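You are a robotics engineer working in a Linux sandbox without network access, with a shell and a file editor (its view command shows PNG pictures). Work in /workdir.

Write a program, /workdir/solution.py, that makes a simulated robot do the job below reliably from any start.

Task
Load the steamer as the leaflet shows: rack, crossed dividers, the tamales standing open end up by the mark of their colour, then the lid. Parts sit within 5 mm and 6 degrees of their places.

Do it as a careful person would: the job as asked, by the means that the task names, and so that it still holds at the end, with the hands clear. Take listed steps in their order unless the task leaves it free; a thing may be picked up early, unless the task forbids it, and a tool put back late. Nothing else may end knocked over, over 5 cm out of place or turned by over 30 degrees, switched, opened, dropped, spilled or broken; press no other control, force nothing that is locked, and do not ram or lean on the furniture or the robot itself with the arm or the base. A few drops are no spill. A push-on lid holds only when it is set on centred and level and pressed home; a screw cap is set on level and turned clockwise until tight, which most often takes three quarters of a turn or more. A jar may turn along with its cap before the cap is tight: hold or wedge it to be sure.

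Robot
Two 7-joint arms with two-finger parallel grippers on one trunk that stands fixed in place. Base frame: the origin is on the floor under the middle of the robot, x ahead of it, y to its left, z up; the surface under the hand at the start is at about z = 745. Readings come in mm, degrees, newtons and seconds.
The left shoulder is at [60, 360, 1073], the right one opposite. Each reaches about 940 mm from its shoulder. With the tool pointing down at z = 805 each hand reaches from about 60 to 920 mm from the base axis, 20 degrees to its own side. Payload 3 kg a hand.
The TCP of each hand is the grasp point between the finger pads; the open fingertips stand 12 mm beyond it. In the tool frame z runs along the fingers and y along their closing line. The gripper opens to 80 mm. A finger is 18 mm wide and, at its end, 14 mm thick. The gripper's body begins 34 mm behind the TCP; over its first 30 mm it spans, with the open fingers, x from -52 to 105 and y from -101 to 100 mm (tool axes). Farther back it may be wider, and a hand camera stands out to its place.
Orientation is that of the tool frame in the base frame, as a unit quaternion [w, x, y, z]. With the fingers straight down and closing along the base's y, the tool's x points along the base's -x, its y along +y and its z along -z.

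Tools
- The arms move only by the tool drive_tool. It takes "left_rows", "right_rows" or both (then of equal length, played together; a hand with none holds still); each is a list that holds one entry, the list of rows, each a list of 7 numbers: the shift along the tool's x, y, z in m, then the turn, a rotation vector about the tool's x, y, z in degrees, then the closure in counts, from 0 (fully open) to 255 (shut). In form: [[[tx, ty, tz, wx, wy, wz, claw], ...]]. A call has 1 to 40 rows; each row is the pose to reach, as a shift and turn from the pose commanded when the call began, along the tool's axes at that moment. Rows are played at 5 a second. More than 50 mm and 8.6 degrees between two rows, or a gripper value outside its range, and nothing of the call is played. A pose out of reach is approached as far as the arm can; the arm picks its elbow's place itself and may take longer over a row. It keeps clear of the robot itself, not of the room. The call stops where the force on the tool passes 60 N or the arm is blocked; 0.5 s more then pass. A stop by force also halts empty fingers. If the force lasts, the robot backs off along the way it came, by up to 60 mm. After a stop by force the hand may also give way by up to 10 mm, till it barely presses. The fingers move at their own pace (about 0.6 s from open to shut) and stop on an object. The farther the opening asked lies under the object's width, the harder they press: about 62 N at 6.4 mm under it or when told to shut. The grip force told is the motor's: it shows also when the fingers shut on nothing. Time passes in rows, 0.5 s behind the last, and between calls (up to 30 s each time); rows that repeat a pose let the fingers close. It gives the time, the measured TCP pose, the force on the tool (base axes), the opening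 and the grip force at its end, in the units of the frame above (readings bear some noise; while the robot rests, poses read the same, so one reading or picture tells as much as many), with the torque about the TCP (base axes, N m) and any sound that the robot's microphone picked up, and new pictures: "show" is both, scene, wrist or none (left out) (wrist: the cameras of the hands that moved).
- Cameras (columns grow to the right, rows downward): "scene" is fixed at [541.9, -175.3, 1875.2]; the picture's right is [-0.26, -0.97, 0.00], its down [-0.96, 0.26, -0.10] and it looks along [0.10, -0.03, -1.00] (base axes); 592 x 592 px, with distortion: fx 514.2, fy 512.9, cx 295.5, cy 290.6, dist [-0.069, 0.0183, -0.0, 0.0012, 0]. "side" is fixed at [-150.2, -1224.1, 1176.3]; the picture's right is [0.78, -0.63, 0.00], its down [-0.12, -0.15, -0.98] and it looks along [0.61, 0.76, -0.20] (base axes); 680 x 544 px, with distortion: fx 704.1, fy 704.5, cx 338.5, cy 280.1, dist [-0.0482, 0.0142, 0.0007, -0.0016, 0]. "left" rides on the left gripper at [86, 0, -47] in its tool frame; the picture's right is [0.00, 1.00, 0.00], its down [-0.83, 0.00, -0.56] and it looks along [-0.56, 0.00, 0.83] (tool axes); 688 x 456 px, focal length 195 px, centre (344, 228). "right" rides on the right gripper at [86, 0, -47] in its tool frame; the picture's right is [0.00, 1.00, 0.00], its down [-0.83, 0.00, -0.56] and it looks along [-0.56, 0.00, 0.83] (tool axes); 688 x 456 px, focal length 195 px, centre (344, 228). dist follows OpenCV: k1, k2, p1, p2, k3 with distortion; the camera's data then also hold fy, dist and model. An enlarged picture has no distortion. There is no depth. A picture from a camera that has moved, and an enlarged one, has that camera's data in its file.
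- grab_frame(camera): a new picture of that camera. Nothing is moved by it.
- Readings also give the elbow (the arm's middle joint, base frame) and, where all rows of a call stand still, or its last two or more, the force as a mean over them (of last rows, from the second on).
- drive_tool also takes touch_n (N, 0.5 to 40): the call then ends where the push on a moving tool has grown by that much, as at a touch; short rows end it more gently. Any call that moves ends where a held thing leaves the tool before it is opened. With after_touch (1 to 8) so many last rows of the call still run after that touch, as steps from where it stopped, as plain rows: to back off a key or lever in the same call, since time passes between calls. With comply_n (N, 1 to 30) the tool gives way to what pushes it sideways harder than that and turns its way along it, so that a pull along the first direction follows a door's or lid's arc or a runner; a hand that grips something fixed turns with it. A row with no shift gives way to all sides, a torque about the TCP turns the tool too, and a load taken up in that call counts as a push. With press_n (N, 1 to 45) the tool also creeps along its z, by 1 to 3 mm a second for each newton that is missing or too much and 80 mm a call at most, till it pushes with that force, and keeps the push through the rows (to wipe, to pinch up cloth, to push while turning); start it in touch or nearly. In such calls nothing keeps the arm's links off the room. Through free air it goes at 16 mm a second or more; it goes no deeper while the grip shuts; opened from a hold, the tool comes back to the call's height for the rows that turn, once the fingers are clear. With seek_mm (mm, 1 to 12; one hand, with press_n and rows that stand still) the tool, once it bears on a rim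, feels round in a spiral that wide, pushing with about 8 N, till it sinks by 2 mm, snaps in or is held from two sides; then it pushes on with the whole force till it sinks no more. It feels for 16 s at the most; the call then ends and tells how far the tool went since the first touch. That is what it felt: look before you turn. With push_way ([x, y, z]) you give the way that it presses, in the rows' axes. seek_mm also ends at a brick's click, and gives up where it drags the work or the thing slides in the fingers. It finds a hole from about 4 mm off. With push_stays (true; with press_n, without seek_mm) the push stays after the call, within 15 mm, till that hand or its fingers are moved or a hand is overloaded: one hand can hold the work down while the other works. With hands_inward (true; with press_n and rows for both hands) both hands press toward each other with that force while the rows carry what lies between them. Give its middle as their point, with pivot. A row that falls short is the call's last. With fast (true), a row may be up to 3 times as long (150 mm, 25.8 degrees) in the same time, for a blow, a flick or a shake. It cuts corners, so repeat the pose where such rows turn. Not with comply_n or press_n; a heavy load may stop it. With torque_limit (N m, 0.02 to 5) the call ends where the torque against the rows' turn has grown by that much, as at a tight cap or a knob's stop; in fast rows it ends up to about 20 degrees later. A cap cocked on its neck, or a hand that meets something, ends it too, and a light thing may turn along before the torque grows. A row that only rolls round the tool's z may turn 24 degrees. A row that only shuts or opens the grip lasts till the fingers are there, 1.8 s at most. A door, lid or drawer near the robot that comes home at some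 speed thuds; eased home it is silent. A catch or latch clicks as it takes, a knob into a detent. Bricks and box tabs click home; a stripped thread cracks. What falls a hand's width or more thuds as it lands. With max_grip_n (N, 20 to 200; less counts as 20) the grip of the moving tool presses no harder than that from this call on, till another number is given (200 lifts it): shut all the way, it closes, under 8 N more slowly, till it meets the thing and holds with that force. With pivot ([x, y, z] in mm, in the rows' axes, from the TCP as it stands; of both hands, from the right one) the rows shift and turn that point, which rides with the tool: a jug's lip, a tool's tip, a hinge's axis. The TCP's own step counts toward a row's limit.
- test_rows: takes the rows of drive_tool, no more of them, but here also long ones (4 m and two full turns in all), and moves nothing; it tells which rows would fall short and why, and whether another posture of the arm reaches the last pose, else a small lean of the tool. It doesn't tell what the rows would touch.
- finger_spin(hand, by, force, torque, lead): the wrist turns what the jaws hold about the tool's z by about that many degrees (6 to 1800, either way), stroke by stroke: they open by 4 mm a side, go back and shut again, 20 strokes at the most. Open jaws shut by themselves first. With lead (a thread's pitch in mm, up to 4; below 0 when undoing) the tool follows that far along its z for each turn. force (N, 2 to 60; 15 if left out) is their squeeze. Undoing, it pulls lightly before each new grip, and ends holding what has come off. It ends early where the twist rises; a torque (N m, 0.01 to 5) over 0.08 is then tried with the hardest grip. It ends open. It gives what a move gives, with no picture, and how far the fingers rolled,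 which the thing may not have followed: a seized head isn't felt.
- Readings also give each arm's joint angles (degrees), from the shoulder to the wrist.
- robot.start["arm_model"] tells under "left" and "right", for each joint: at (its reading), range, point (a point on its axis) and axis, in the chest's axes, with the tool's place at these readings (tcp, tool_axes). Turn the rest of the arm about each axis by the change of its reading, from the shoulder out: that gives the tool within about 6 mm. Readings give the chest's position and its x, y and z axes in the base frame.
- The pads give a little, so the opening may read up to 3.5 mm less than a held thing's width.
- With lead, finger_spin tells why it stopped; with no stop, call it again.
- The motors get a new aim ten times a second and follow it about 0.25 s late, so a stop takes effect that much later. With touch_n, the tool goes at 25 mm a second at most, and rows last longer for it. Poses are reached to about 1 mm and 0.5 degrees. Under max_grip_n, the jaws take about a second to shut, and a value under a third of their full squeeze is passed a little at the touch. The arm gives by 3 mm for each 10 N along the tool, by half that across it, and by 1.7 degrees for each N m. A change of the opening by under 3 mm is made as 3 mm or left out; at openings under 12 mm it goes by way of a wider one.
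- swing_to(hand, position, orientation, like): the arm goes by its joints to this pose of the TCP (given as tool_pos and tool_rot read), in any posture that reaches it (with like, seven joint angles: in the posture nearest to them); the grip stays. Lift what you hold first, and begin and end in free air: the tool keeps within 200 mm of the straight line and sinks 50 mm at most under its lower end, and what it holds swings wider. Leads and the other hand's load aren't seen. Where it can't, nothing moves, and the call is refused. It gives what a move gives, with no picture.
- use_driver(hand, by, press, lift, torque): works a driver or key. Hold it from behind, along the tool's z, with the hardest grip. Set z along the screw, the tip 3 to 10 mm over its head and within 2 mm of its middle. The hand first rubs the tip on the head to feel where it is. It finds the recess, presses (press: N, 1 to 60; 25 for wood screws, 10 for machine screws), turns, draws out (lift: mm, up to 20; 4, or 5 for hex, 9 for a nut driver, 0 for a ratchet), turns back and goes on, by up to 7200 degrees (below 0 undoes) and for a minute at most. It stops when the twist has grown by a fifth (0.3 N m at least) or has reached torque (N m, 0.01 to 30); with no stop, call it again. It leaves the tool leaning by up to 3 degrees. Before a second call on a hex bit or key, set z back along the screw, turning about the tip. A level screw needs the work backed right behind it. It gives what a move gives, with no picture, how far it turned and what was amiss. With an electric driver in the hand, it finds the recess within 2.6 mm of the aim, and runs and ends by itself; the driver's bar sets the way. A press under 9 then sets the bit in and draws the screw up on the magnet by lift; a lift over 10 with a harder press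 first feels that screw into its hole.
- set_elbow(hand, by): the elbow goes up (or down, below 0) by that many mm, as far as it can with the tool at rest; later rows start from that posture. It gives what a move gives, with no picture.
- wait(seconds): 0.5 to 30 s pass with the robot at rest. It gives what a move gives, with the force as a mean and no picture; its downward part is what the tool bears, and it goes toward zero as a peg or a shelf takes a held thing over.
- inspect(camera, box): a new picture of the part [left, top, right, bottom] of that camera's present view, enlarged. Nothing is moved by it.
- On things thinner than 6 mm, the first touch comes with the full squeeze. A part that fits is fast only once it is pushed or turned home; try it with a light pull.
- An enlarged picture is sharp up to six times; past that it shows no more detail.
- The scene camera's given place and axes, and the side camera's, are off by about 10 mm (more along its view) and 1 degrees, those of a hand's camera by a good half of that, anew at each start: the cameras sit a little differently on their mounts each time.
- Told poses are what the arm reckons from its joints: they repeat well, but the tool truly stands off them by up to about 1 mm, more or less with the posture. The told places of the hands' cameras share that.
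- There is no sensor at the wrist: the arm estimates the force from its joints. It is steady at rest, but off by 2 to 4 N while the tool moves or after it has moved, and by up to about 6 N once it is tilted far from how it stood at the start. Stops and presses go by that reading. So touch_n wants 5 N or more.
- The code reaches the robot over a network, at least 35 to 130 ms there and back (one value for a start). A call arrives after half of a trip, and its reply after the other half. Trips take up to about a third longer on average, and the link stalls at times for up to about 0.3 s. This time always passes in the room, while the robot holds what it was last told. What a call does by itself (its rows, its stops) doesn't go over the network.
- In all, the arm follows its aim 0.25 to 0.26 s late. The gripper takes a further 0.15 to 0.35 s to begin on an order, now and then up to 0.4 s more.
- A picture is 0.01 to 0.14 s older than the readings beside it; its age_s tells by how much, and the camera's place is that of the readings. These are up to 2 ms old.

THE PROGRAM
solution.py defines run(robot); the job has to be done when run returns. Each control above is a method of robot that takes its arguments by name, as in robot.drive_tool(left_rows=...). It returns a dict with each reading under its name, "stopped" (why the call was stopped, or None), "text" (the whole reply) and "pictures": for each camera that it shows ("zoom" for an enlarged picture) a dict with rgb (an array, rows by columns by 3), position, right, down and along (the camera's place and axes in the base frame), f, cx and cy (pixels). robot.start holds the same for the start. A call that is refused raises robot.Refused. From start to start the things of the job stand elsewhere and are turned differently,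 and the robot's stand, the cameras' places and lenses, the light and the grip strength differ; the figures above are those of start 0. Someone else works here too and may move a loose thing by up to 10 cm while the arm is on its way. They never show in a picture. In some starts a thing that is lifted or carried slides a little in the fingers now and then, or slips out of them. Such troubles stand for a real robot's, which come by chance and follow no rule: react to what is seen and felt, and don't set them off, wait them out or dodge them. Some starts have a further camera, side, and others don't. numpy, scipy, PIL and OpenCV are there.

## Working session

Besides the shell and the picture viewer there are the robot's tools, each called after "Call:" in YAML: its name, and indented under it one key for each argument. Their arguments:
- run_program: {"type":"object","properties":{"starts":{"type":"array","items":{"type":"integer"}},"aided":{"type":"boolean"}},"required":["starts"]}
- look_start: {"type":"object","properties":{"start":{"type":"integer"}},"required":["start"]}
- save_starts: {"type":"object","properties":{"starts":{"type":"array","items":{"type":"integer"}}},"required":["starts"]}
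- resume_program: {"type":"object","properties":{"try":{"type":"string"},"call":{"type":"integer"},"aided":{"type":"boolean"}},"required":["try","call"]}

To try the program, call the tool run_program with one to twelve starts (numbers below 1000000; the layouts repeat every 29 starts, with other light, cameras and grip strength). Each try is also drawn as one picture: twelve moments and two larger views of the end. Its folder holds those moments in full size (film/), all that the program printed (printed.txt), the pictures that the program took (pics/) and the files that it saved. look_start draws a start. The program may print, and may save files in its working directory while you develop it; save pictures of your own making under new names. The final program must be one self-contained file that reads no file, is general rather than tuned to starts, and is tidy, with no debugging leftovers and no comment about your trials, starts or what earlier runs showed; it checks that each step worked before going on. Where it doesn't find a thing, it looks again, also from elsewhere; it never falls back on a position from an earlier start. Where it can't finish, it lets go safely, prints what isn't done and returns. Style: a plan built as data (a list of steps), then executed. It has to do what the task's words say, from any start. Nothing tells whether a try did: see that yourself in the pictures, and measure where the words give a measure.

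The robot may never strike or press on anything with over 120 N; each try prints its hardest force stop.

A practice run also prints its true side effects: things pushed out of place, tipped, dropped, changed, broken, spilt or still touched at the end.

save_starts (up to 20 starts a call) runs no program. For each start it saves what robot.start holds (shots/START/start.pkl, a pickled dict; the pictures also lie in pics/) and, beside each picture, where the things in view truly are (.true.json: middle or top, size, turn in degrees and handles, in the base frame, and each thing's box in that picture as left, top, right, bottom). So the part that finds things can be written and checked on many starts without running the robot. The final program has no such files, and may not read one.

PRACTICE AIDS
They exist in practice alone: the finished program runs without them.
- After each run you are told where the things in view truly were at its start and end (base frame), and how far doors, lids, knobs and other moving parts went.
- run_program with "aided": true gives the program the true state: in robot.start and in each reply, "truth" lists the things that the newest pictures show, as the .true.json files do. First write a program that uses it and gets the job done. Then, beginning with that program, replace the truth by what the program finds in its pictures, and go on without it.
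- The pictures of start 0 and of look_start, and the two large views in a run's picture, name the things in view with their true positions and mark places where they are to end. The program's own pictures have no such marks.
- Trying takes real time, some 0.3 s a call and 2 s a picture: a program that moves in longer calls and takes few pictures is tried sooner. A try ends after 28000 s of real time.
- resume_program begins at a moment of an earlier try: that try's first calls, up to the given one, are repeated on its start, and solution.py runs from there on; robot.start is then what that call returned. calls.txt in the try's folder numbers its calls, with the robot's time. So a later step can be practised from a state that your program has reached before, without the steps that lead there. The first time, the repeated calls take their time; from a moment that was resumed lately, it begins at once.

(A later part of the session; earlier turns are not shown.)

```bash
cd /workdir && cat src/10_geometry.py src/15_edges.py src/20_things.py
```

```text
# ---------------------------------------------------------------------------
# Poses (4 x 4 matrices) and shapes, in mm and degrees
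# ---------------------------------------------------------------------------

UP = np.array([0.0, 0.0, 1.0])


def shift(x=0.0, y=0.0, z=0.0):
    pose = np.eye(4)
    pose[:3, 3] = x, y, z
    return pose


def turn(x=0.0, y=0.0, z=0.0):
    """The turn by a rotation vector."""
    pose = np.eye(4)
    pose[:3, :3] = cv2.Rodrigues(np.radians([x, y, z]))[0]
    return pose


def turn_of(pose):
    return Rotation.from_matrix(pose[:3, :3]).as_rotvec(degrees=True)


def place_of(poses):
    return poses[..., :3, 3]


def lean_of(poses):
    """The angle between a pose's z axis and the vertical."""
    return np.degrees(np.arccos(np.clip(poses[..., 2, 2], -1, 1)))


def heading(vector):
    return np.degrees(np.arctan2(vector[1], vector[0]))


def raised(poses, by):
    return shift(z=by) @ poses


def moved_to(pose, place):
    return shift(*(np.asarray(place) - place_of(pose))) @ pose


def gap(pose, other):
    return norm(place_of(pose) - place_of(other), axis=-1)


def apply(pose, points):
    return np.asarray(points) @ pose[:3, :3].T + pose[:3, 3]


def dot(vectors, others):
    return np.einsum("...i,...i", vectors, others)


def unit(vectors):
    return vectors / np.maximum(np.sqrt(dot(vectors, vectors)), 1e-9)[..., None]


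def wrapped(angle, middle=0.0):
    return (angle - middle + 180) % 360 - 180 + middle


def grid(*axes):
    """All combinations of the values given, one in a row."""
    return np.stack(np.meshgrid(*axes, indexing="ij"), -1).reshape(-1, len(axes)).astype(float)


def ring(radius, z, angles):
    """Points on level circles about the z axis."""
    angles = np.radians(angles)
    return np.stack(np.broadcast_arrays(radius * np.cos(angles), radius * np.sin(angles), z), -1)


def tool_pose(place, yaw, tilt=0.0):
    """Fingers down, then tilted about their closing line; above 0 the camera's side rises."""
    return shift(*place) @ turn(z=yaw) @ turn(y=180 + tilt)


def signed_distance(beyond):
    return norm(np.maximum(beyond, 0), axis=-1) + np.minimum(beyond.max(-1), 0)


def box(xs, ys, zs):
    """A solid, as the function that tells how far points are from it."""
    low, high = np.transpose([xs, ys, zs])
    return lambda points: signed_distance(np.maximum(low - points, points - high))


def cylinder(radius, zs, bore=-np.inf):
    def distance(points):
        flat = np.stack([np.hypot(points[:, 0], points[:, 1]), points[:, 2]], -1)
        return signed_distance(np.maximum((bore, zs[0]) - flat, flat - (radius, zs[1])))
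    return distance


# ---------------------------------------------------------------------------
# Edges, by which things are known in pictures. An edge is four vectors: a
# point, the way along it, the way inward, and how the inner side differs in
# shade (lightness, red against green, yellow against blue). One with no way
# along it is a spot on a surface, with the shade that this surface has.
# ---------------------------------------------------------------------------

def shades_of(rgb):
    red, green, blue = np.moveaxis(np.log(rgb + 15), -1, 0)
    return np.stack([1.3 * np.log(rgb.mean(axis=-1) + 30), 2 * (red - green), red + green - 2 * blue], -1)


UNLIKE, LIGHTER, DARKER = (0, 0, 0), (1, 0, 0), (-1, 0, 0)


def edges_of(points, along, inward, shade=UNLIKE):
    return np.stack(np.broadcast_arrays(points, along, inward, unit(np.array(shade))), -2).reshape(-1, 4, 3)


def stretch(start, end, count):
    """Points on a straight line, short of its ends, and its direction."""
    return np.linspace(start, end, count + 2)[1:-1], np.subtract(end, start)


def circle(radius, z, angles):
    """Points on a level circle and its directions there."""
    return ring(radius, z, angles), ring(1, 0, np.add(angles, 90))


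def border(corners, count, shade=UNLIKE):
    """The edges from corner to corner round the origin."""
    return np.concatenate([edges_of(*stretch(start, end, count), -np.add(start, end) * [1, 1, 0], shade)
                           for start, end in zip(corners, corners[1:])])


def disc(radius, z, count, shade=UNLIKE):
    angles = np.arange(count) * 360 / count
    return edges_of(*circle(radius, z, angles), -ring(1, 0, angles), shade)


def tube(points, along, radius, eye, shade=UNLIKE):
    """Both outlines of a round rod."""
    aside = unit(np.cross(along, eye - points)) * np.reshape(radius, (-1, 1)) * [[[1]], [[-1]]]
    return edges_of(points + aside, along, -aside, shade)


def spots(points, shade):
    return np.stack(np.broadcast_arrays(points, 0, 0, shade), -2).reshape(-1, 4, 3)


def facing(edges, eye, outward=1):
    """Those edges on an upright round wall that face the eye."""
    points = edges[:, 0]
    return edges[outward * dot(unit(points * [1, 1, 0]), unit(eye - points)) > 0.2]


# ---------------------------------------------------------------------------
# The things. Their proportions are given here; their scale is measured.
# A thing's frame has its origin in the middle of its foot, with z upward.
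# ---------------------------------------------------------------------------

FINGERTIP = 12.0
WORK_HEIGHT = 745.0

Grasp = namedtuple("Grasp", "hold width cost")  # hold: the tool's pose in the thing's frame
Seat = namedtuple("Seat", "x y z yaw")          # a place in the pot, turned about its axis


class Thing:
    height = radius = 0.0
    solids = ()
    spins = np.arange(0, 360, 10)  # turns about its axis that leave it the same
    stretches = (np.eye(3),)       # ways in which it may be out of round
    slip = (8, 0, 6, 0, 10, 0)     # by what shifts and turns of the tool it may give in the fingers
    sway = (8, 8, 4, 3, 3, 3)      # and by what it may come to rest off the place where it is let go
    roughness = 0.4                # how far its true edges stray from those given here
    least_likeness = 0.25          # in pictures: below this it is not there,
    sure_likeness = 0.35           # above this it is,
    likeness_in_pot = 0.25         # or above this, where the pot hides much of it
    falls = (0.0,)                 # heights over its place at which it may be let go
    fall_cost = 0.0                # for each mm
    pace = 7                       # mm a row at which it is lowered
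    feelers = ((0, 0, 0),)         # shifts and turns with which it is tried, where it sticks
    tolerance = (5, 6)             # how far off its place it should sit at most, and by what angle,
    utmost = (5, 6)                # and how far it may, where it cannot be set any better

    def __init__(self, name, scale, pose=None):
        self.name, self.pose, self.scale = name, pose, scale
        self.in_pot = None         # its pose in the pot's frame, while it is there
        self.seated = False        # whether it has been seen in its place
        self.stretch = np.eye(3)

    def play(self):
        """By what shifts and turns it is sought round the pose at which it is expected."""
        return 10, 10, 0, 0, 0, 0

    def distance(self, points):
        own = apply(inv(self.pose), points) / self.scale
        return self.scale * np.min([solid(own) for solid in self.solids], axis=0)

    @property
    def extent(self):
        """No part of it is farther from its middle."""
        return self.scale * (self.radius + self.height / 2)

    @property
    def frame(self):
        """Its axes, at its middle."""
        return moved_to(self.pose, self.middle(self.pose))

    def middle(self, poses):
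        return place_of(poses) + poses[..., :3, 2] * self.scale * self.height / 2

    def lowest(self, poses):
        """The height of its lowest point."""
        return poses[..., 2, 3] - self.scale * self.radius * np.sin(np.radians(lean_of(poses)))

    def way_out(self):
        """The shift by which it is first lifted."""
        return 35 * UP

    def clashes(self, poses, others):
        """At which of the poses it would be where another thing already is."""
        return np.zeros(len(poses), bool)

    def hull(self, margin=0.0):
        """Points round the thing's foot and top."""
        heights = [[-margin], [self.scale * self.height + margin]]
        rims = ring(self.scale * self.radius + margin, heights, range(0, 360, 30))
        return apply(self.pose, rims).reshape(-1, 3)

    def is_at(self, place, leniently=False):
        most = self.utmost if leniently else self.tolerance
        off = inv(place) @ self.pose
        angle = lean_of(off) if len(self.spins) > 2 else min(norm(turn_of(off @ turn(z=by))) for by in self.spins)
        return norm(self.middle(self.pose) - self.middle(place)) < most[0] and angle < most[1]

    def is_under(self, pose):
        return norm((place_of(pose) - place_of(self.pose))[:2]) < self.scale * self.radius

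    def from_above(self, depth, tilt, x=0.0):
        """The hold whose pads cover the top of the thing to this depth."""
        pinch = tool_pose((x, 0, self.scale * self.height - depth / 2), 0, tilt)
        return pinch @ shift(z=depth / 2 * np.cos(np.radians(tilt)) - FINGERTIP)


class Hand(Thing):
    """The robot's own hand, in the tool's frame. Its edges are those of the black pads."""
    radius = 170.0

    def __init__(self, pose, width):
        super().__init__("hand", 1.0, pose)
        self.half = width / 2
        self.solids = [box((-24, 24), (-103, 103), (-130, -34))]
        for side in (np.array([1, 1]), np.array([-1, -1])):
            self.solids += [box((-10, 10), sorted(side * np.add(ys, self.half)), zs)
                            for ys, zs in (((0, 15), (-8, 12)), ((3, 26), (-34, -8)))]

    def hull(self, margin=0.0):
        return apply(self.pose, grid((-1, 1), (-1, 1), (-1, 1)) * np.add((9, self.half + 14, 12), margin))

    def edges(self, eye):
        front, back, root, tip, x = self.half + 1, self.half + 9.3, -7.2, 7.75, 9.0
        pad = np.concatenate([
            edges_of(*stretch((x, back, root), (x, back, tip - 1), 12), (0, -1, 0), DARKER),
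            edges_of(*stretch((x, back - 0.6, root), (-x, back - 0.6, root), 12), (0, -1, 0), DARKER),
            edges_of(*stretch((x, front, tip), (x, back - 1, tip), 8), (0, 0, -1), DARKER),
            edges_of(*stretch((-x, front, root), (-x, back - 1, root), 8), (1, 0, 0), DARKER)])
        return np.concatenate([pad, pad * [1, -1, 1]])


class Pot(Thing):
    """Its handles lie along x."""
    height, radius = 150.0, 85.5
    solids = (cylinder(85.5, (0, 150), bore=82),
              box((82, 118), (-29, 29), (0, 116)), box((-118, -82), (-29, 29), (0, 116)))
    marks = {"green": -45, "red": 45, "pink": 135, "yellow": 225}
    mark_shades = {"green": (0, -1, 0.5), "red": (0, 1, 0.3), "pink": (0.2, 1, -0.2), "yellow": (0.2, 0.2, 1)}
    sway = (10, 10, 0, 0, 0, 6)
    shelf = 29.5                   # the height of the rack's plate in it
    seats = {"rack": Seat(0, 0, 3.5, 0), "lower divider": Seat(0, 0, shelf, 90),
             "upper divider": Seat(0, 0, shelf, 0), "lid": Seat(0, 0, 143, 0)}
    quarter = ((20.5, 60.5), (60.5, 20.5), (25.8, 25.8))  # where tamales stand between two dividers

    def play(self):
        return 10, 10, 0, 0, 0, 6

    def edges(self, eye):
        rim = tube(*circle(84.55, 150.25, range(0, 360, 8)), 2.33, eye, LIGHTER)
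        rim[norm(rim[:, 0, :2], axis=1) > 84.55, 3] = UNLIKE
        parts = [rim]
        for colour, middle in self.marks.items():
            ends, span = middle + np.array([-20.1, 20.1]), middle + np.linspace(-14, 14, 5)
            for radius, foot, outward in ((81.9, 131, -1), (85.5, 125.2, 1)):
                sides = ring(radius, np.linspace(foot + 2, 142, 5)[:, None], ends)
                mark = [edges_of(sides, UP, ring(1, 0, ends + [90, -90]), self.mark_shades[colour]),
                        edges_of(*circle(radius, foot, span), UP, self.mark_shades[colour])]
                parts.append(facing(np.concatenate(mark), eye, outward))
        return np.concatenate(parts)

    def place(self, seat):
        x, y, z, yaw = seat
        return self.pose @ turn(z=yaw) @ shift(*self.scale * np.array([x, y, z]))


class Rack(Thing):
    height, radius = 52.0, 75.0
    solids = (cylinder(75, (0, 26)), cylinder(7.5, (0, 52)))
    sway, tolerance, utmost = (8, 8, 4, 3, 3, 0), (11, 4), (11, 6)  # it is centred afterwards
    falls, fall_cost = np.arange(54, 92, 1.5), 1.0  # the hand is wider than the pot

    def edges(self, eye):
        return np.concatenate([disc(75.15, 27.5, 48), tube(*stretch(30 * UP, 52 * UP, 6), 7.3, eye, DARKER)])

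    def grasps(self, pose):
        return [Grasp(self.from_above(9, tilt), 14 * self.scale, 0) for tilt in range(0, 42, 3)]


class Divider(Thing):
    """It stands along x."""
    height, radius = 93.0, 81.0
    solids = (box((-81, 81), (-1.2, 1.2), (0, 93)),)
    spins, slip, sway = (0, 180), (20, 0, 16, 0, 10, 0), (0, 8, 4, 3, 3, 3)
    least_likeness, sure_likeness, likeness_in_pot = 0.15, 0.27, 0.15
    falls, fall_cost = (1.0, 3.0, 5.0, 8.0, 12.0, 16.0, 22.0), 0.2
    pace, feelers = 3, ((0, 0, 0), (0, 1, 0), (0, -1, 0), (0, 0, 0.8), (0, 0, -0.8), (1.2, 0, 0), (-1.2, 0, 0))

    def play(self):
        return 6, 4, 0, 3, 0, 2

    def edges(self, eye):
        lines = [((81, 0, 93), (8, 0, 93), 9), ((81, 0, 0), (81, 0, 93), 9)]
        half = np.concatenate([stretch(*line)[0] for line in lines])
        along = np.repeat([stretch(*line)[1] for line in lines], 9, axis=0)
        return np.concatenate([tube(half * [side, 1, 1], along, 1.1, eye) for side in (-1, 1)]
                              + [edges_of(*stretch((-81, 0, 0), (81, 0, 0), 16), UP)])

    def grasps(self, pose):
        return [Grasp(self.from_above(13, tilt, x), 2.0, abs(x) / 12)
                for tilt in sorted(range(-20, 35, 5), key=abs) for x in (-13, 13, -26, 26, -40, 40, -54, 54)]


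class Lid(Thing):
    height, radius = 42.0, 88.0
    solids = (cylinder(88, (0, 14)), cylinder(55, (0, 24)), cylinder(16, (0, 42)))
    sway, falls = (8, 8, 4, 3, 3, 0), (-1.0,)

    def edges(self, eye):
        return np.concatenate([disc(88.2, 11.1, 36), disc(77.6, 11.7, 24),
                               facing(disc(15.25, 42.6, 30, DARKER), eye * [1, 1, 0], -1)])

    def grasps(self, pose):
        return [Grasp(self.from_above(13, tilt), 30 * self.scale, 0) for tilt in range(0, 36, 4)]


class Tamal(Thing):
    height, radius = 103.0, 16.5
    solids = (cylinder(16.5, (0, 78)), cylinder(14, (0, 91)), cylinder(12.5, (0, 103)))
    shades = {"green": (0, -0.28, 0.84), "red": (0, 1.05, 1.03), "pink": (0, 0.69, 0.47), "yellow": (0, 0.29, 1.21)}
    stretches = [(turn(z=angle) @ np.diag([1.11, 0.92, 1, 1]) @ turn(z=-angle))[:3, :3]
                 for angle in range(0, 180, 30)]
    sway, tolerance, utmost = (8, 8, 8, 3, 3, 0), (8, 8), (15, 15)
    roughness, least_likeness, sure_likeness, likeness_in_pot = 0.9, 0.17, 0.3, 0.35
    falls, fall_cost = (2.0, 3.5, 5.0, 7.0, 9.5, 12.0, 14.0, 17.0, 21.0), 0.5

    def __init__(self, colour, scale):
        super().__init__(colour + " tamal", scale)
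        self.colour, self.filling = colour, self.shades[colour]  # the latter as it shows from above

    @property
    def fallen(self):
        return self.in_pot is None and lean_of(self.pose) > 12

    @property
    def frame(self):
        return super().frame if self.in_pot is None else self.pose

    def play(self):
        if self.in_pot is not None:
            return 0, 0, 0, 20, 20, 0
        return super().play() if lean_of(self.pose) < 4 else (6, 6, 6, 14, 14, 0)

    def way_out(self):
        axis = self.pose[:3, 2]  # it would drag on what it leans against
        return super().way_out() - self.fallen * 30 * axis[2] * axis * [1, 1, 0]

    def clashes(self, poses, others):
        cores = np.concatenate([place_of(poses) + poses[:, :3, 2] * self.scale * z for z in (52, 70, 88)])
        free = [other.distance(cores) for other in others
                if other is not self and (isinstance(other, Tamal) or self.in_pot is not None)]
        return np.reshape(free, (-1, len(poses))).min(axis=0, initial=np.inf) < 7

    def edges(self, eye):
        eye = eye @ inv(self.stretch)
        shade, front = self.shades[self.colour], heading(eye)
        if self.in_pot is not None:  # only its filling shows
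            filling = np.concatenate([disc(9.5, 94, 16, LIGHTER),
                                      spots(ring(4, 94, range(0, 360, 30)), self.filling)])
            filling[:, :3] = filling[:, :3] @ self.stretch
            return filling if unit(eye)[2] > 0.85 else filling[:0]
        heights, radii = np.array([(16, 15.6), (26, 16.3), (36, 16.3), (56, 16.3), (63, 16.4),
                                   (70, 16.2), (77, 15.8), (84, 15.0)]).T
        flanks = tube(np.outer(heights, UP), UP, radii, eye)
        string = tube(*circle(16, 48.5, front + np.linspace(-65, 65, 6)), 1.2, eye, (1, 0, -0.3))
        near = front + np.linspace(-60, 60, 5)
        far = near + 180
        mouth = edges_of(*circle(11.5, 97, near), ring(1, 1, far), DARKER)
        parts = [flanks, string, mouth, spots(ring(16, [[30], [58], [68]], near[1:4]), shade)]
        if unit(eye - 97 * UP)[2] > 0.5:  # the filling shows
            parts += [edges_of(*circle(7.5, 93.5, far), ring(1, 0, near), LIGHTER), spots(ring(3, 94, far[::2]), shade)]
        if self.fallen:  # its foot shows
            parts.append(edges_of(*circle(12.5, 1, near if eye[2] > 0 else far), 50 * UP - ring(12, 0, near)))
        edges = np.concatenate(parts)
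        edges[:, :3] = edges[:, :3] @ self.stretch
        return edges

    def grasps(self, pose):
        if self.in_pot is not None or lean_of(pose) < 12:
            return [Grasp(self.from_above(10, tilt), 26 * self.scale, 0)
                    for tilt in sorted(range(-25, 40, 5), key=abs)]
        tilts = range(40, 125, 8 if lean_of(pose) > 85 else 4)
        return [Grasp(tool_pose((0, 0, z * self.scale), 0, side * tilt) @ shift(z=-3), 32 * self.scale, 0)
                for z, tilt, side in grid((46, 58), tilts, (-1, 1))]


class Table(Thing):
    """The table with the furniture round it. Its frame lies over it, as high as the board."""
    radius = 450.0
    top = ((-273, 400), (-435, 435), (-800, -10))
    solids = (box((-276, 600), (459, 1200), (-800, 1200)),    # fridge
              box((-90, 600), (-1200, -436), (-800, 175)),    # counter
              box((108, 400), (170, 440), (-10, 140)),        # tub
              box((140, 400), (-260, 260), (-10, 100)),       # leaflet
              box((190, 400), (-260, 260), (-10, 400)),
              box((105, 400), (-433, -180), (-10, 60)))       # cloth

    def hull(self, margin=0.0):
        return apply(self.pose, grid((-280, 110), (-450, 450), (0, margin)))

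    def edges(self, eye):
        (front, _), (right, left), (_, z) = self.top
        corners = [(0, right, z), (front, right, z), (front, 0, z), (front, left, z), (100, left, z)]
        return border(corners, 15, (0, 1, 1))


class Bench(Thing):
    """The board with all that stands on it. Its frame lies between the dividers' stands, x ahead."""
    radius = 400.0
    board = ((-220.8, 88.5), (-366.5, 364), (-9.5, 0))
    cups = grid((-197, -130), (-311, -244, -177, 177, 244, 311), (0,))
    slots = {"lower divider": 132.7, "upper divider": -132.7}
    stands = grid((-55, 55), list(slots.values()), (0,))

    def __init__(self, table, scale):
        super().__init__("board", scale, table.pose)
        self.table, self.things = table, []

    def hull(self, margin=0.0):
        return self.table.hull(margin)

    def edges(self, eye):
        return border(grid(*self.board[:2], [0])[[0, 1, 3, 2, 0]], 24)

    def named(self, name):
        return [thing for thing in self.things if thing.name == name]

    @property
    def pot(self):
        return self.named("pot")[0]

    def note(self, thing):
        """Take in a thing's new pose: what is in the pot goes with the pot."""
        if thing.in_pot is not None:
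            thing.in_pot = inv(self.pot.pose) @ thing.pose
        for other in self.things:
            if other.in_pot is not None:
                other.pose = self.pot.pose @ other.in_pot

    def let_fall(self, thing):
        """Expect a thing that has left the fingers right under where it was."""
        pot, level = self.pot, self.ground(place_of(thing.pose))[2]
        if pot.is_under(thing.pose):
            level = self.level(Pot.seats[thing.name].z if thing.name in Pot.seats else Pot.shelf)
        thing.pose = raised(thing.pose, level - thing.lowest(thing.pose))
        thing.in_pot = inv(pot.pose) @ thing.pose if pot.is_under(thing.pose) else None

    def at(self, x, y, z=0.0):
        return self.pose @ shift(*self.scale * np.array([x, y, z]))

    def level(self, height):
        return self.pose[2, 3] + self.scale * height

    def ground(self, places):
        """The points on the board or the table right under these places."""
        own = apply(inv(self.pose), places) * [1, 1, 0]
        own[..., 2] = np.where(box(*self.board)(own / self.scale) > 0, Table.top[2][1], 0)
        return apply(self.pose, own)

    def distance(self, points, near, without=(), flat=True):
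        """How far points are from all solids (flat: board and table too); exact up to `near`."""
        own = apply(inv(self.pose), points)
        found = self.table.distance(points)
        if flat:
            found = np.minimum(found, box(*Table.top)(apply(inv(self.table.pose), points)))
        low = own[:, 2] < 35 + near
        on_board = own[low] / self.scale
        cup, stand = cylinder(23, (0, 22)), box((-12, 12), (-10, 10), (0, 32))
        fixtures = [cup(on_board - at) for at in self.cups]
        fixtures += [stand(on_board - at) for at in self.stands]
        fixtures += [box(*self.board)(on_board)] if flat else []
        found[low] = np.minimum(found[low], self.scale * np.min(fixtures, axis=0))
        for thing in self.things:
            if thing not in without:
                close = norm(points - thing.middle(thing.pose), axis=-1) < thing.extent + near
                found[close] = np.minimum(found[close], thing.distance(points[close]))
        return found
```

```bash
cd /workdir && cat src/30_planner.py
```

```text
# ---------------------------------------------------------------------------
# Choosing arms, grasps and ways. "Room" is a distance from an obstacle or a
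# joint's limit, in units of the least that is safe: 1 or more will do.
# ---------------------------------------------------------------------------

SHOULDERS = {"left": np.array([60.0, 360.0, 1073.0]), "right": np.array([60.0, -360.0, 1073.0])}
MIRROR = {"left": -1, "right": 1}  # the way in which an arm's joints count
UPPER_ARM, FOREARM, FOREARM_KINK, WRIST_OFFSET, HAND_LENGTH = 326.6, 392.8, 12.1, 88.0, 207.0
ROLL_MIDDLE, ROLL_RANGE = -45.0, 164.0
AMPLE_ROOM = 5.0
APPROACH_PLAY, RELEASE_PLAY = 14.0, 4.0  # how much wider than the thing the fingers open
PROD_PLAY = 5.0  # how far from the rack's post a divider is lowered to prod it
SLIDE_PLAY = 5.0  # how far from its spot the pot may stay

Posture = namedtuple("Posture", "room roll balls")
Move = namedtuple("Move", "cost side grasp pick")


def hand_balls(opening):
    """Balls that cover the hand: x, y, z in the tool's frame, radius and safe distance."""
    def balls(xs, ys, z, radius=0, safe=3):
        return grid(xs, ys, [z], [radius], [safe])

    parts = []
    for z, thickness, count in ((12, 14.5, 6), (3, 14.5, 2), (-6, 14.5, 2), (-12, 18.3, 2),
                                (-18, 22, 2), (-24, 26, 2)):
        across = opening / 2 + np.linspace(0, thickness, count)
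        parts.append(balls(np.linspace(-9, 9, count + 1), np.r_[across, -across], z, safe=1.3))
    for z, half, count in ((-34, 19, 27), (-45, 24, 27), (-70, 29, 9), (-100, 31, 3)):
        parts.append(balls((-half, half), np.linspace(-103, 103, count), z))
    parts += [balls([0], np.linspace(-103, 103, 11), -34), balls((-9, 9), (-103, 103), -34),
              balls((-40, -46, -52), np.linspace(-20, 20, 6), -47),
              *(balls([-52], (-20, 0, 20), z) for z in (-54, -62, -72, -84)),
              balls([93], [0], -65.5, 20, 4), balls((45, 65), [0], -80, 16, 4),
              balls([0], [0], -130, 48, 6), balls([0], [0], -185, 50, 6),
              balls([0], [0], -240, 52, 6)]
    return np.concatenate(parts)


def posture(side, tools):
    """How the arm stands, elbow up, at each of the tool's poses."""
    shoulder, along = SHOULDERS[side], tools[:, :3, 2]
    back = place_of(tools) - HAND_LENGTH * along
    forearm = unit(unit(back - shoulder) - 0.3 * UP)
    for _ in range(4):
        out = unit(forearm - along * dot(forearm, along)[:, None])
        wrist = back - WRIST_OFFSET * out
        span, line = norm(wrist - shoulder, axis=-1), unit(wrist - shoulder)
        over = unit(UP - line * line[:, 2:])
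        cosine = (FOREARM ** 2 + span ** 2 - UPPER_ARM ** 2) / (2 * FOREARM * span)
        dip = np.arccos(np.clip(cosine, -1, 1))[:, None] + np.radians(FOREARM_KINK)
        forearm = line * np.cos(dip) - over * np.sin(dip)
    hinge, x_axis = np.cross(out, along), tools[:, :3, 0]
    twist = np.degrees(np.arccos(np.clip(dot(hinge, np.cross(over, line)), -1, 1)))
    bend = np.degrees(np.arccos(np.clip(dot(forearm, along), -1, 1)))
    roll = wrapped(heading([-dot(out, x_axis), MIRROR[side] * dot(hinge, x_axis)]), ROLL_MIDDLE)
    room = np.min([(UPPER_ARM + FOREARM - span) / 8, (span - 230) / 20, (120 - twist) / 15,
                   (bend - 9) / 4, (ROLL_RANGE - abs(roll - ROLL_MIDDLE)) / 7], axis=0)
    bulge = MIRROR[side] * hinge
    links = ((wrist, 56), (wrist + 80 * bulge, 50), (wrist + 70 * bulge - 100 * forearm, 42),
             (wrist - 200 * forearm, 62), (wrist - 300 * forearm, 66))
    balls = np.stack([np.c_[at, np.tile([radius, 10], (len(at), 1))] for at, radius in links], 1)
    return Posture(room, roll, balls)


def room_at(bench, side, tools, opening, without=()):
    """The room of arm and hand at each of the tool's poses."""
    room, _, arm = posture(side, tools)
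    hand = hand_balls(opening)
    reached = np.flatnonzero(room > 0.5)
    for begin in range(0, len(reached), 200):
        some = reached[begin:begin + 200]
        balls = np.concatenate([np.tile(hand, (len(some), 1, 1)), arm[some]], axis=1)
        balls[:, :len(hand), :3] = (hand[:, :3] @ tools[some, :3, :3].transpose(0, 2, 1)
                                    + place_of(tools[some])[:, None])
        points, radius, safe = np.split(balls.reshape(-1, 5), [3, 4], axis=1)
        free = bench.distance(points, (radius + AMPLE_ROOM * safe)[:, 0], without)[:, None] - radius
        room[some] = np.minimum(room[some], (free / safe).reshape(len(some), -1).min(axis=1))
    return np.minimum(room, AMPLE_ROOM)


def elbow_room(bench, side, tools):
    """How many mm the forearm stays from the furniture at each of the tool's poses."""
    balls = posture(side, tools).balls
    return (bench.table.distance(balls[..., :3]) - balls[..., 3]).min(axis=1)


def best_holds(bench, side, thing, poses, hold, opening, clear_level, least_room=1.0):
    """For each pose of the thing: the cost and the tool's pose of the best way to hold it so.

    The arm also has to reach the height at which all of the thing is over clear_level.
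    """
    spins = np.array([turn(z=angle) for angle in thing.spins])
    tools = (poses[:, None] @ spins @ hold).reshape(-1, 4, 4)
    lifted = tools.copy()
    lifted[:, 2, 3] += np.repeat(np.maximum(clear_level - thing.lowest(poses), 0), len(spins))
    handy, room = (abs(tools[:, 2, 1]) < 0.3) & (lean_of(tools) > 120), np.zeros(len(tools))
    room[handy] = posture(side, lifted[handy]).room
    fit = room >= least_room
    room[fit] = np.minimum(room[fit], room_at(bench, side, tools[fit], opening, [thing]))
    costs = ((180 - lean_of(tools)) / 30) ** 2 + 20 * tools[:, 2, 1] ** 2
    costs = np.where(room >= least_room, costs + 6 / np.maximum(room, least_room) ** 2, np.inf)
    best = costs.reshape(len(poses), -1).argmin(axis=1) + len(spins) * np.arange(len(poses))
    return costs[best], tools[best]


def best_release(bench, side, thing, targets, grasp, least_room=1.0):
    """The cost and the tool's pose of the best way to set a held thing down."""
    options = [(cost + thing.fall_cost * fall, raised(pose, fall)) for pose, cost, falls in targets for fall in falls]
    extra, released = map(np.array, zip(*options))
    costs, tools = best_holds(bench, side, thing, released, grasp.hold,
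                              grasp.width + RELEASE_PLAY, bench.level(Pot.height + 10), least_room)
    best = np.argmin(costs + extra)
    return costs[best] + extra[best], tools[best]


def best_moves(bench, thing, poses, *stops, least_room=1.0):
    """For each pose of the thing, the best move from there to one of the targets of each stop."""
    moves = [Move(np.inf, None, None, None)] * len(poses)
    for side in SHOULDERS if all(stops) and len(poses) else ():
        for grasp in thing.grasps(poses[0]):
            costs, picks = best_holds(bench, side, thing, np.array(poses), grasp.hold,
                                      grasp.width + APPROACH_PLAY, bench.level(Tamal.height + 10), least_room)
            if any(costs + grasp.cost < [move.cost for move in moves]):
                onward = sum(best_release(bench, side, thing, targets, grasp)[0] for targets in stops)
                moves = [Move(cost, side, grasp, pick) if cost < move.cost else move
                         for move, cost, pick in zip(moves, costs + grasp.cost + onward, picks)]
    return moves


def free_spots(bench, tamal, lying):
    """Poses in which a tamal may be set down on the bare board."""
    spots = [bench.at(x, y) for x, y in grid(range(-195, 30, 27), range(-320, 321, 20))]
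    length = tamal.scale * tamal.height
    if lying:
        flat = shift(z=tamal.scale * tamal.radius) @ turn(y=90) @ shift(z=-length / 2)
        spots = [spot @ turn(z=yaw) @ flat for spot in spots for yaw in range(0, 360, 15)]
    axes = np.array([apply(spot, np.outer(np.linspace(0, length, 6), UP)) for spot in spots])
    axes[..., 2] = bench.level(24)
    free = bench.distance(axes.reshape(-1, 3), 60, [tamal], flat=False).reshape(len(spots), -1)
    return [spot for spot, least in zip(spots, free.min(axis=1)) if least > 26]


def stages(bench, thing, place):
    """Lists of targets: the thing's place, then spots from which a new grasp reaches the list before."""
    targets = [(place, 0.0, thing.falls)]
    yield targets
    for lying in (False, True) if isinstance(thing, Tamal) else ():
        spots = free_spots(bench, thing, lying)
        onward = best_moves(bench, thing, spots, targets)
        targets = [(spot, then.cost, (1.0, 2.5)) for spot, then in zip(spots, onward) if then.cost < np.inf]
        yield targets


def next_move(bench, things, place):
    """Which of the things gets to the place with the fewest grasps, and by what first move."""
    for least_room in (1.0, 0.6):
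        for lists in zip(*(stages(bench, thing, place) for thing in things)):
            moves = [best_moves(bench, thing, [thing.pose], targets, least_room=least_room)[0]
                     for thing, targets in zip(things, lists)]
            best = np.argmin([move.cost for move in moves])
            if moves[best].cost < np.inf:
                return things[best], moves[best]
    raise Setback("no grasp brings the %s to its place" % things[0].name)


def next_release(bench, arm, choices):
    """The pose to which to lower a held thing: over the first list of targets within reach, if any."""
    for targets in filter(None, choices):
        cost, tool = best_release(bench, arm.side, arm.held, targets, arm.grasp, 0.55)
        if cost < np.inf:
            return tool @ inv(arm.grasp.hold)
    return None


def prodding_targets(bench):
    """Targets in which a divider's corner stands in the pot, just outside the rack's post."""
    rack, = bench.named("rack")
    outward = heading(place_of(rack.pose) - place_of(bench.pot.pose))
    targets = []
    for skew, flip in grid((0, -20, 20, -40, 40), (0, 180)):
        corner = turn(z=outward + skew - 90) @ shift(0, 8.2 * rack.scale + PROD_PLAY, 33 * rack.scale) @ turn(z=flip)
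        for slant, aside in ((62, 11), (70, 23)):
            slanted = shift(aside) @ turn(y=-slant) @ shift(Divider.radius * rack.scale)
            targets.append((shift(*place_of(rack.pose)) @ corner @ slanted, abs(skew) / 10, (0.0,)))
    return targets


def loading_spot(bench):
    """Where the pot is within reach and lets the hand get at the dividers beside it."""
    pot, start = bench.pot, bench.pot.pose
    options = []
    for x, y in grid((-135, -150, -165), (-30, -15, 0, 15, 30)):
        goal = place_of(bench.at(x, y))
        way = np.linspace(place_of(start), goal, 6)[1:] + [0, 0, 60]
        if bench.distance(way, 130, [pot], flat=False).min() > 98 * pot.scale:
            pot.pose = moved_to(start, place_of(bench.at(x + SLIDE_PLAY, y)))
            cost = sum(best_moves(bench, part, [part.pose], [(pot.place(pot.seats[name]), 0.0, part.falls)])[0].cost
                       for name in bench.slots for part in bench.named(name) if part.in_pot is None)
            options.append((cost + (-135 - x) / 3 + (y / 20) ** 2, moved_to(start, goal)))
    pot.pose = start
    return min(options, key=first, default=(np.inf, start))[1]


def best_slide(bench, goal):
    """The arm, and its pose on the pot's rim, that draws or pushes the pot straight to a goal, if any."""
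    pot = bench.pot
    way = place_of(goal) - place_of(pot.pose)
    rim = shift(83.75 * pot.scale) @ turn(z=90)
    tools = np.array([shift(*place_of(pot.pose)) @ turn(z=heading(way) + behind) @ rim
                      @ turn(z=flip) @ pot.from_above(14, tilt)
                      for behind, tilt, flip in grid((0, 180), (0, 15), (0, 180))])
    options = []
    for side in SHOULDERS:
        room = np.min([room_at(bench, side, by @ tools, 24, [pot])
                       for by in (shift(), shift(*way), shift(z=60))], axis=0)
        options += [(min(free, 3) - index / 8, side, tool)
                    for index, (free, tool) in enumerate(zip(room, tools)) if free >= 1]
    return max(options, key=first, default=(0, None, None))[1:]


def between(side, start, goal, shares):
    """The tool's poses on a straight way, turning the way round that the wrist allows."""
    ends = []
    for pose, roll in zip((start, goal), posture(side, np.array([start, goal])).roll):
        swing = unit(np.cross(-UP, pose[:3, 2])) * (180 - lean_of(pose))
        yaw = heading(-(turn(*-swing) @ pose)[:3, 0])
        yaw = wrapped(yaw, heading(place_of(pose) - SHOULDERS[side]) - MIRROR[side] * roll)
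        ends.append(np.r_[place_of(pose), swing, yaw])
    mixed = ends[0] + np.outer(shares, ends[1] - ends[0])
    return np.array([shift(*m[:3]) @ turn(*m[3:6]) @ tool_pose((0, 0, 0), m[6]) for m in mixed])


def way_up(side, pose, level):
    """Poses that lead straight up to a level, but last toward the shoulder if reach ends."""
    top = raised(pose, max(level - pose[2, 3], 0))
    inward = unit((SHOULDERS[side] - place_of(top)) * [1, 1, 0])
    tops = np.array([shift(*inward * by) @ top for by in range(0, 61, 6)])
    reached = np.argmax(posture(side, tops).room >= 0.9)
    if reached == 0:
        return [top]
    return [raised(pose, max(level - 65 - pose[2, 3], 0)), tops[reached]]


def way_across(bench, side, start, goal, opening, without):
    """Poses that lead from start to goal, drawn toward the open front where room is short."""
    front = place_of(bench.at(-290, 170 if side == "left" else -100, 300))
    ways = []
    for share in (0, 0.15, 0.3, 0.5, 0.75, 1):
        corners = [start] + [shift(*share * (front - place_of(pose))) @ pose
                             for pose in (start, goal) if share] + [goal]
        poses = np.concatenate([between(side, a, b, np.linspace(0, 1, 20))
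                                for a, b in zip(corners, corners[1:])])
        room = room_at(bench, side, poses, opening, without)
        if room.min() >= min(room[0], room[-1], 2.5) - 0.2:
            return corners[1:]
        ways.append((room.min(), corners[1:]))
    least, way = max(ways, key=first)
    if least < min(0.5, room[0] - 1.5):
        raise Setback("the arm has no free way")
    return way
```

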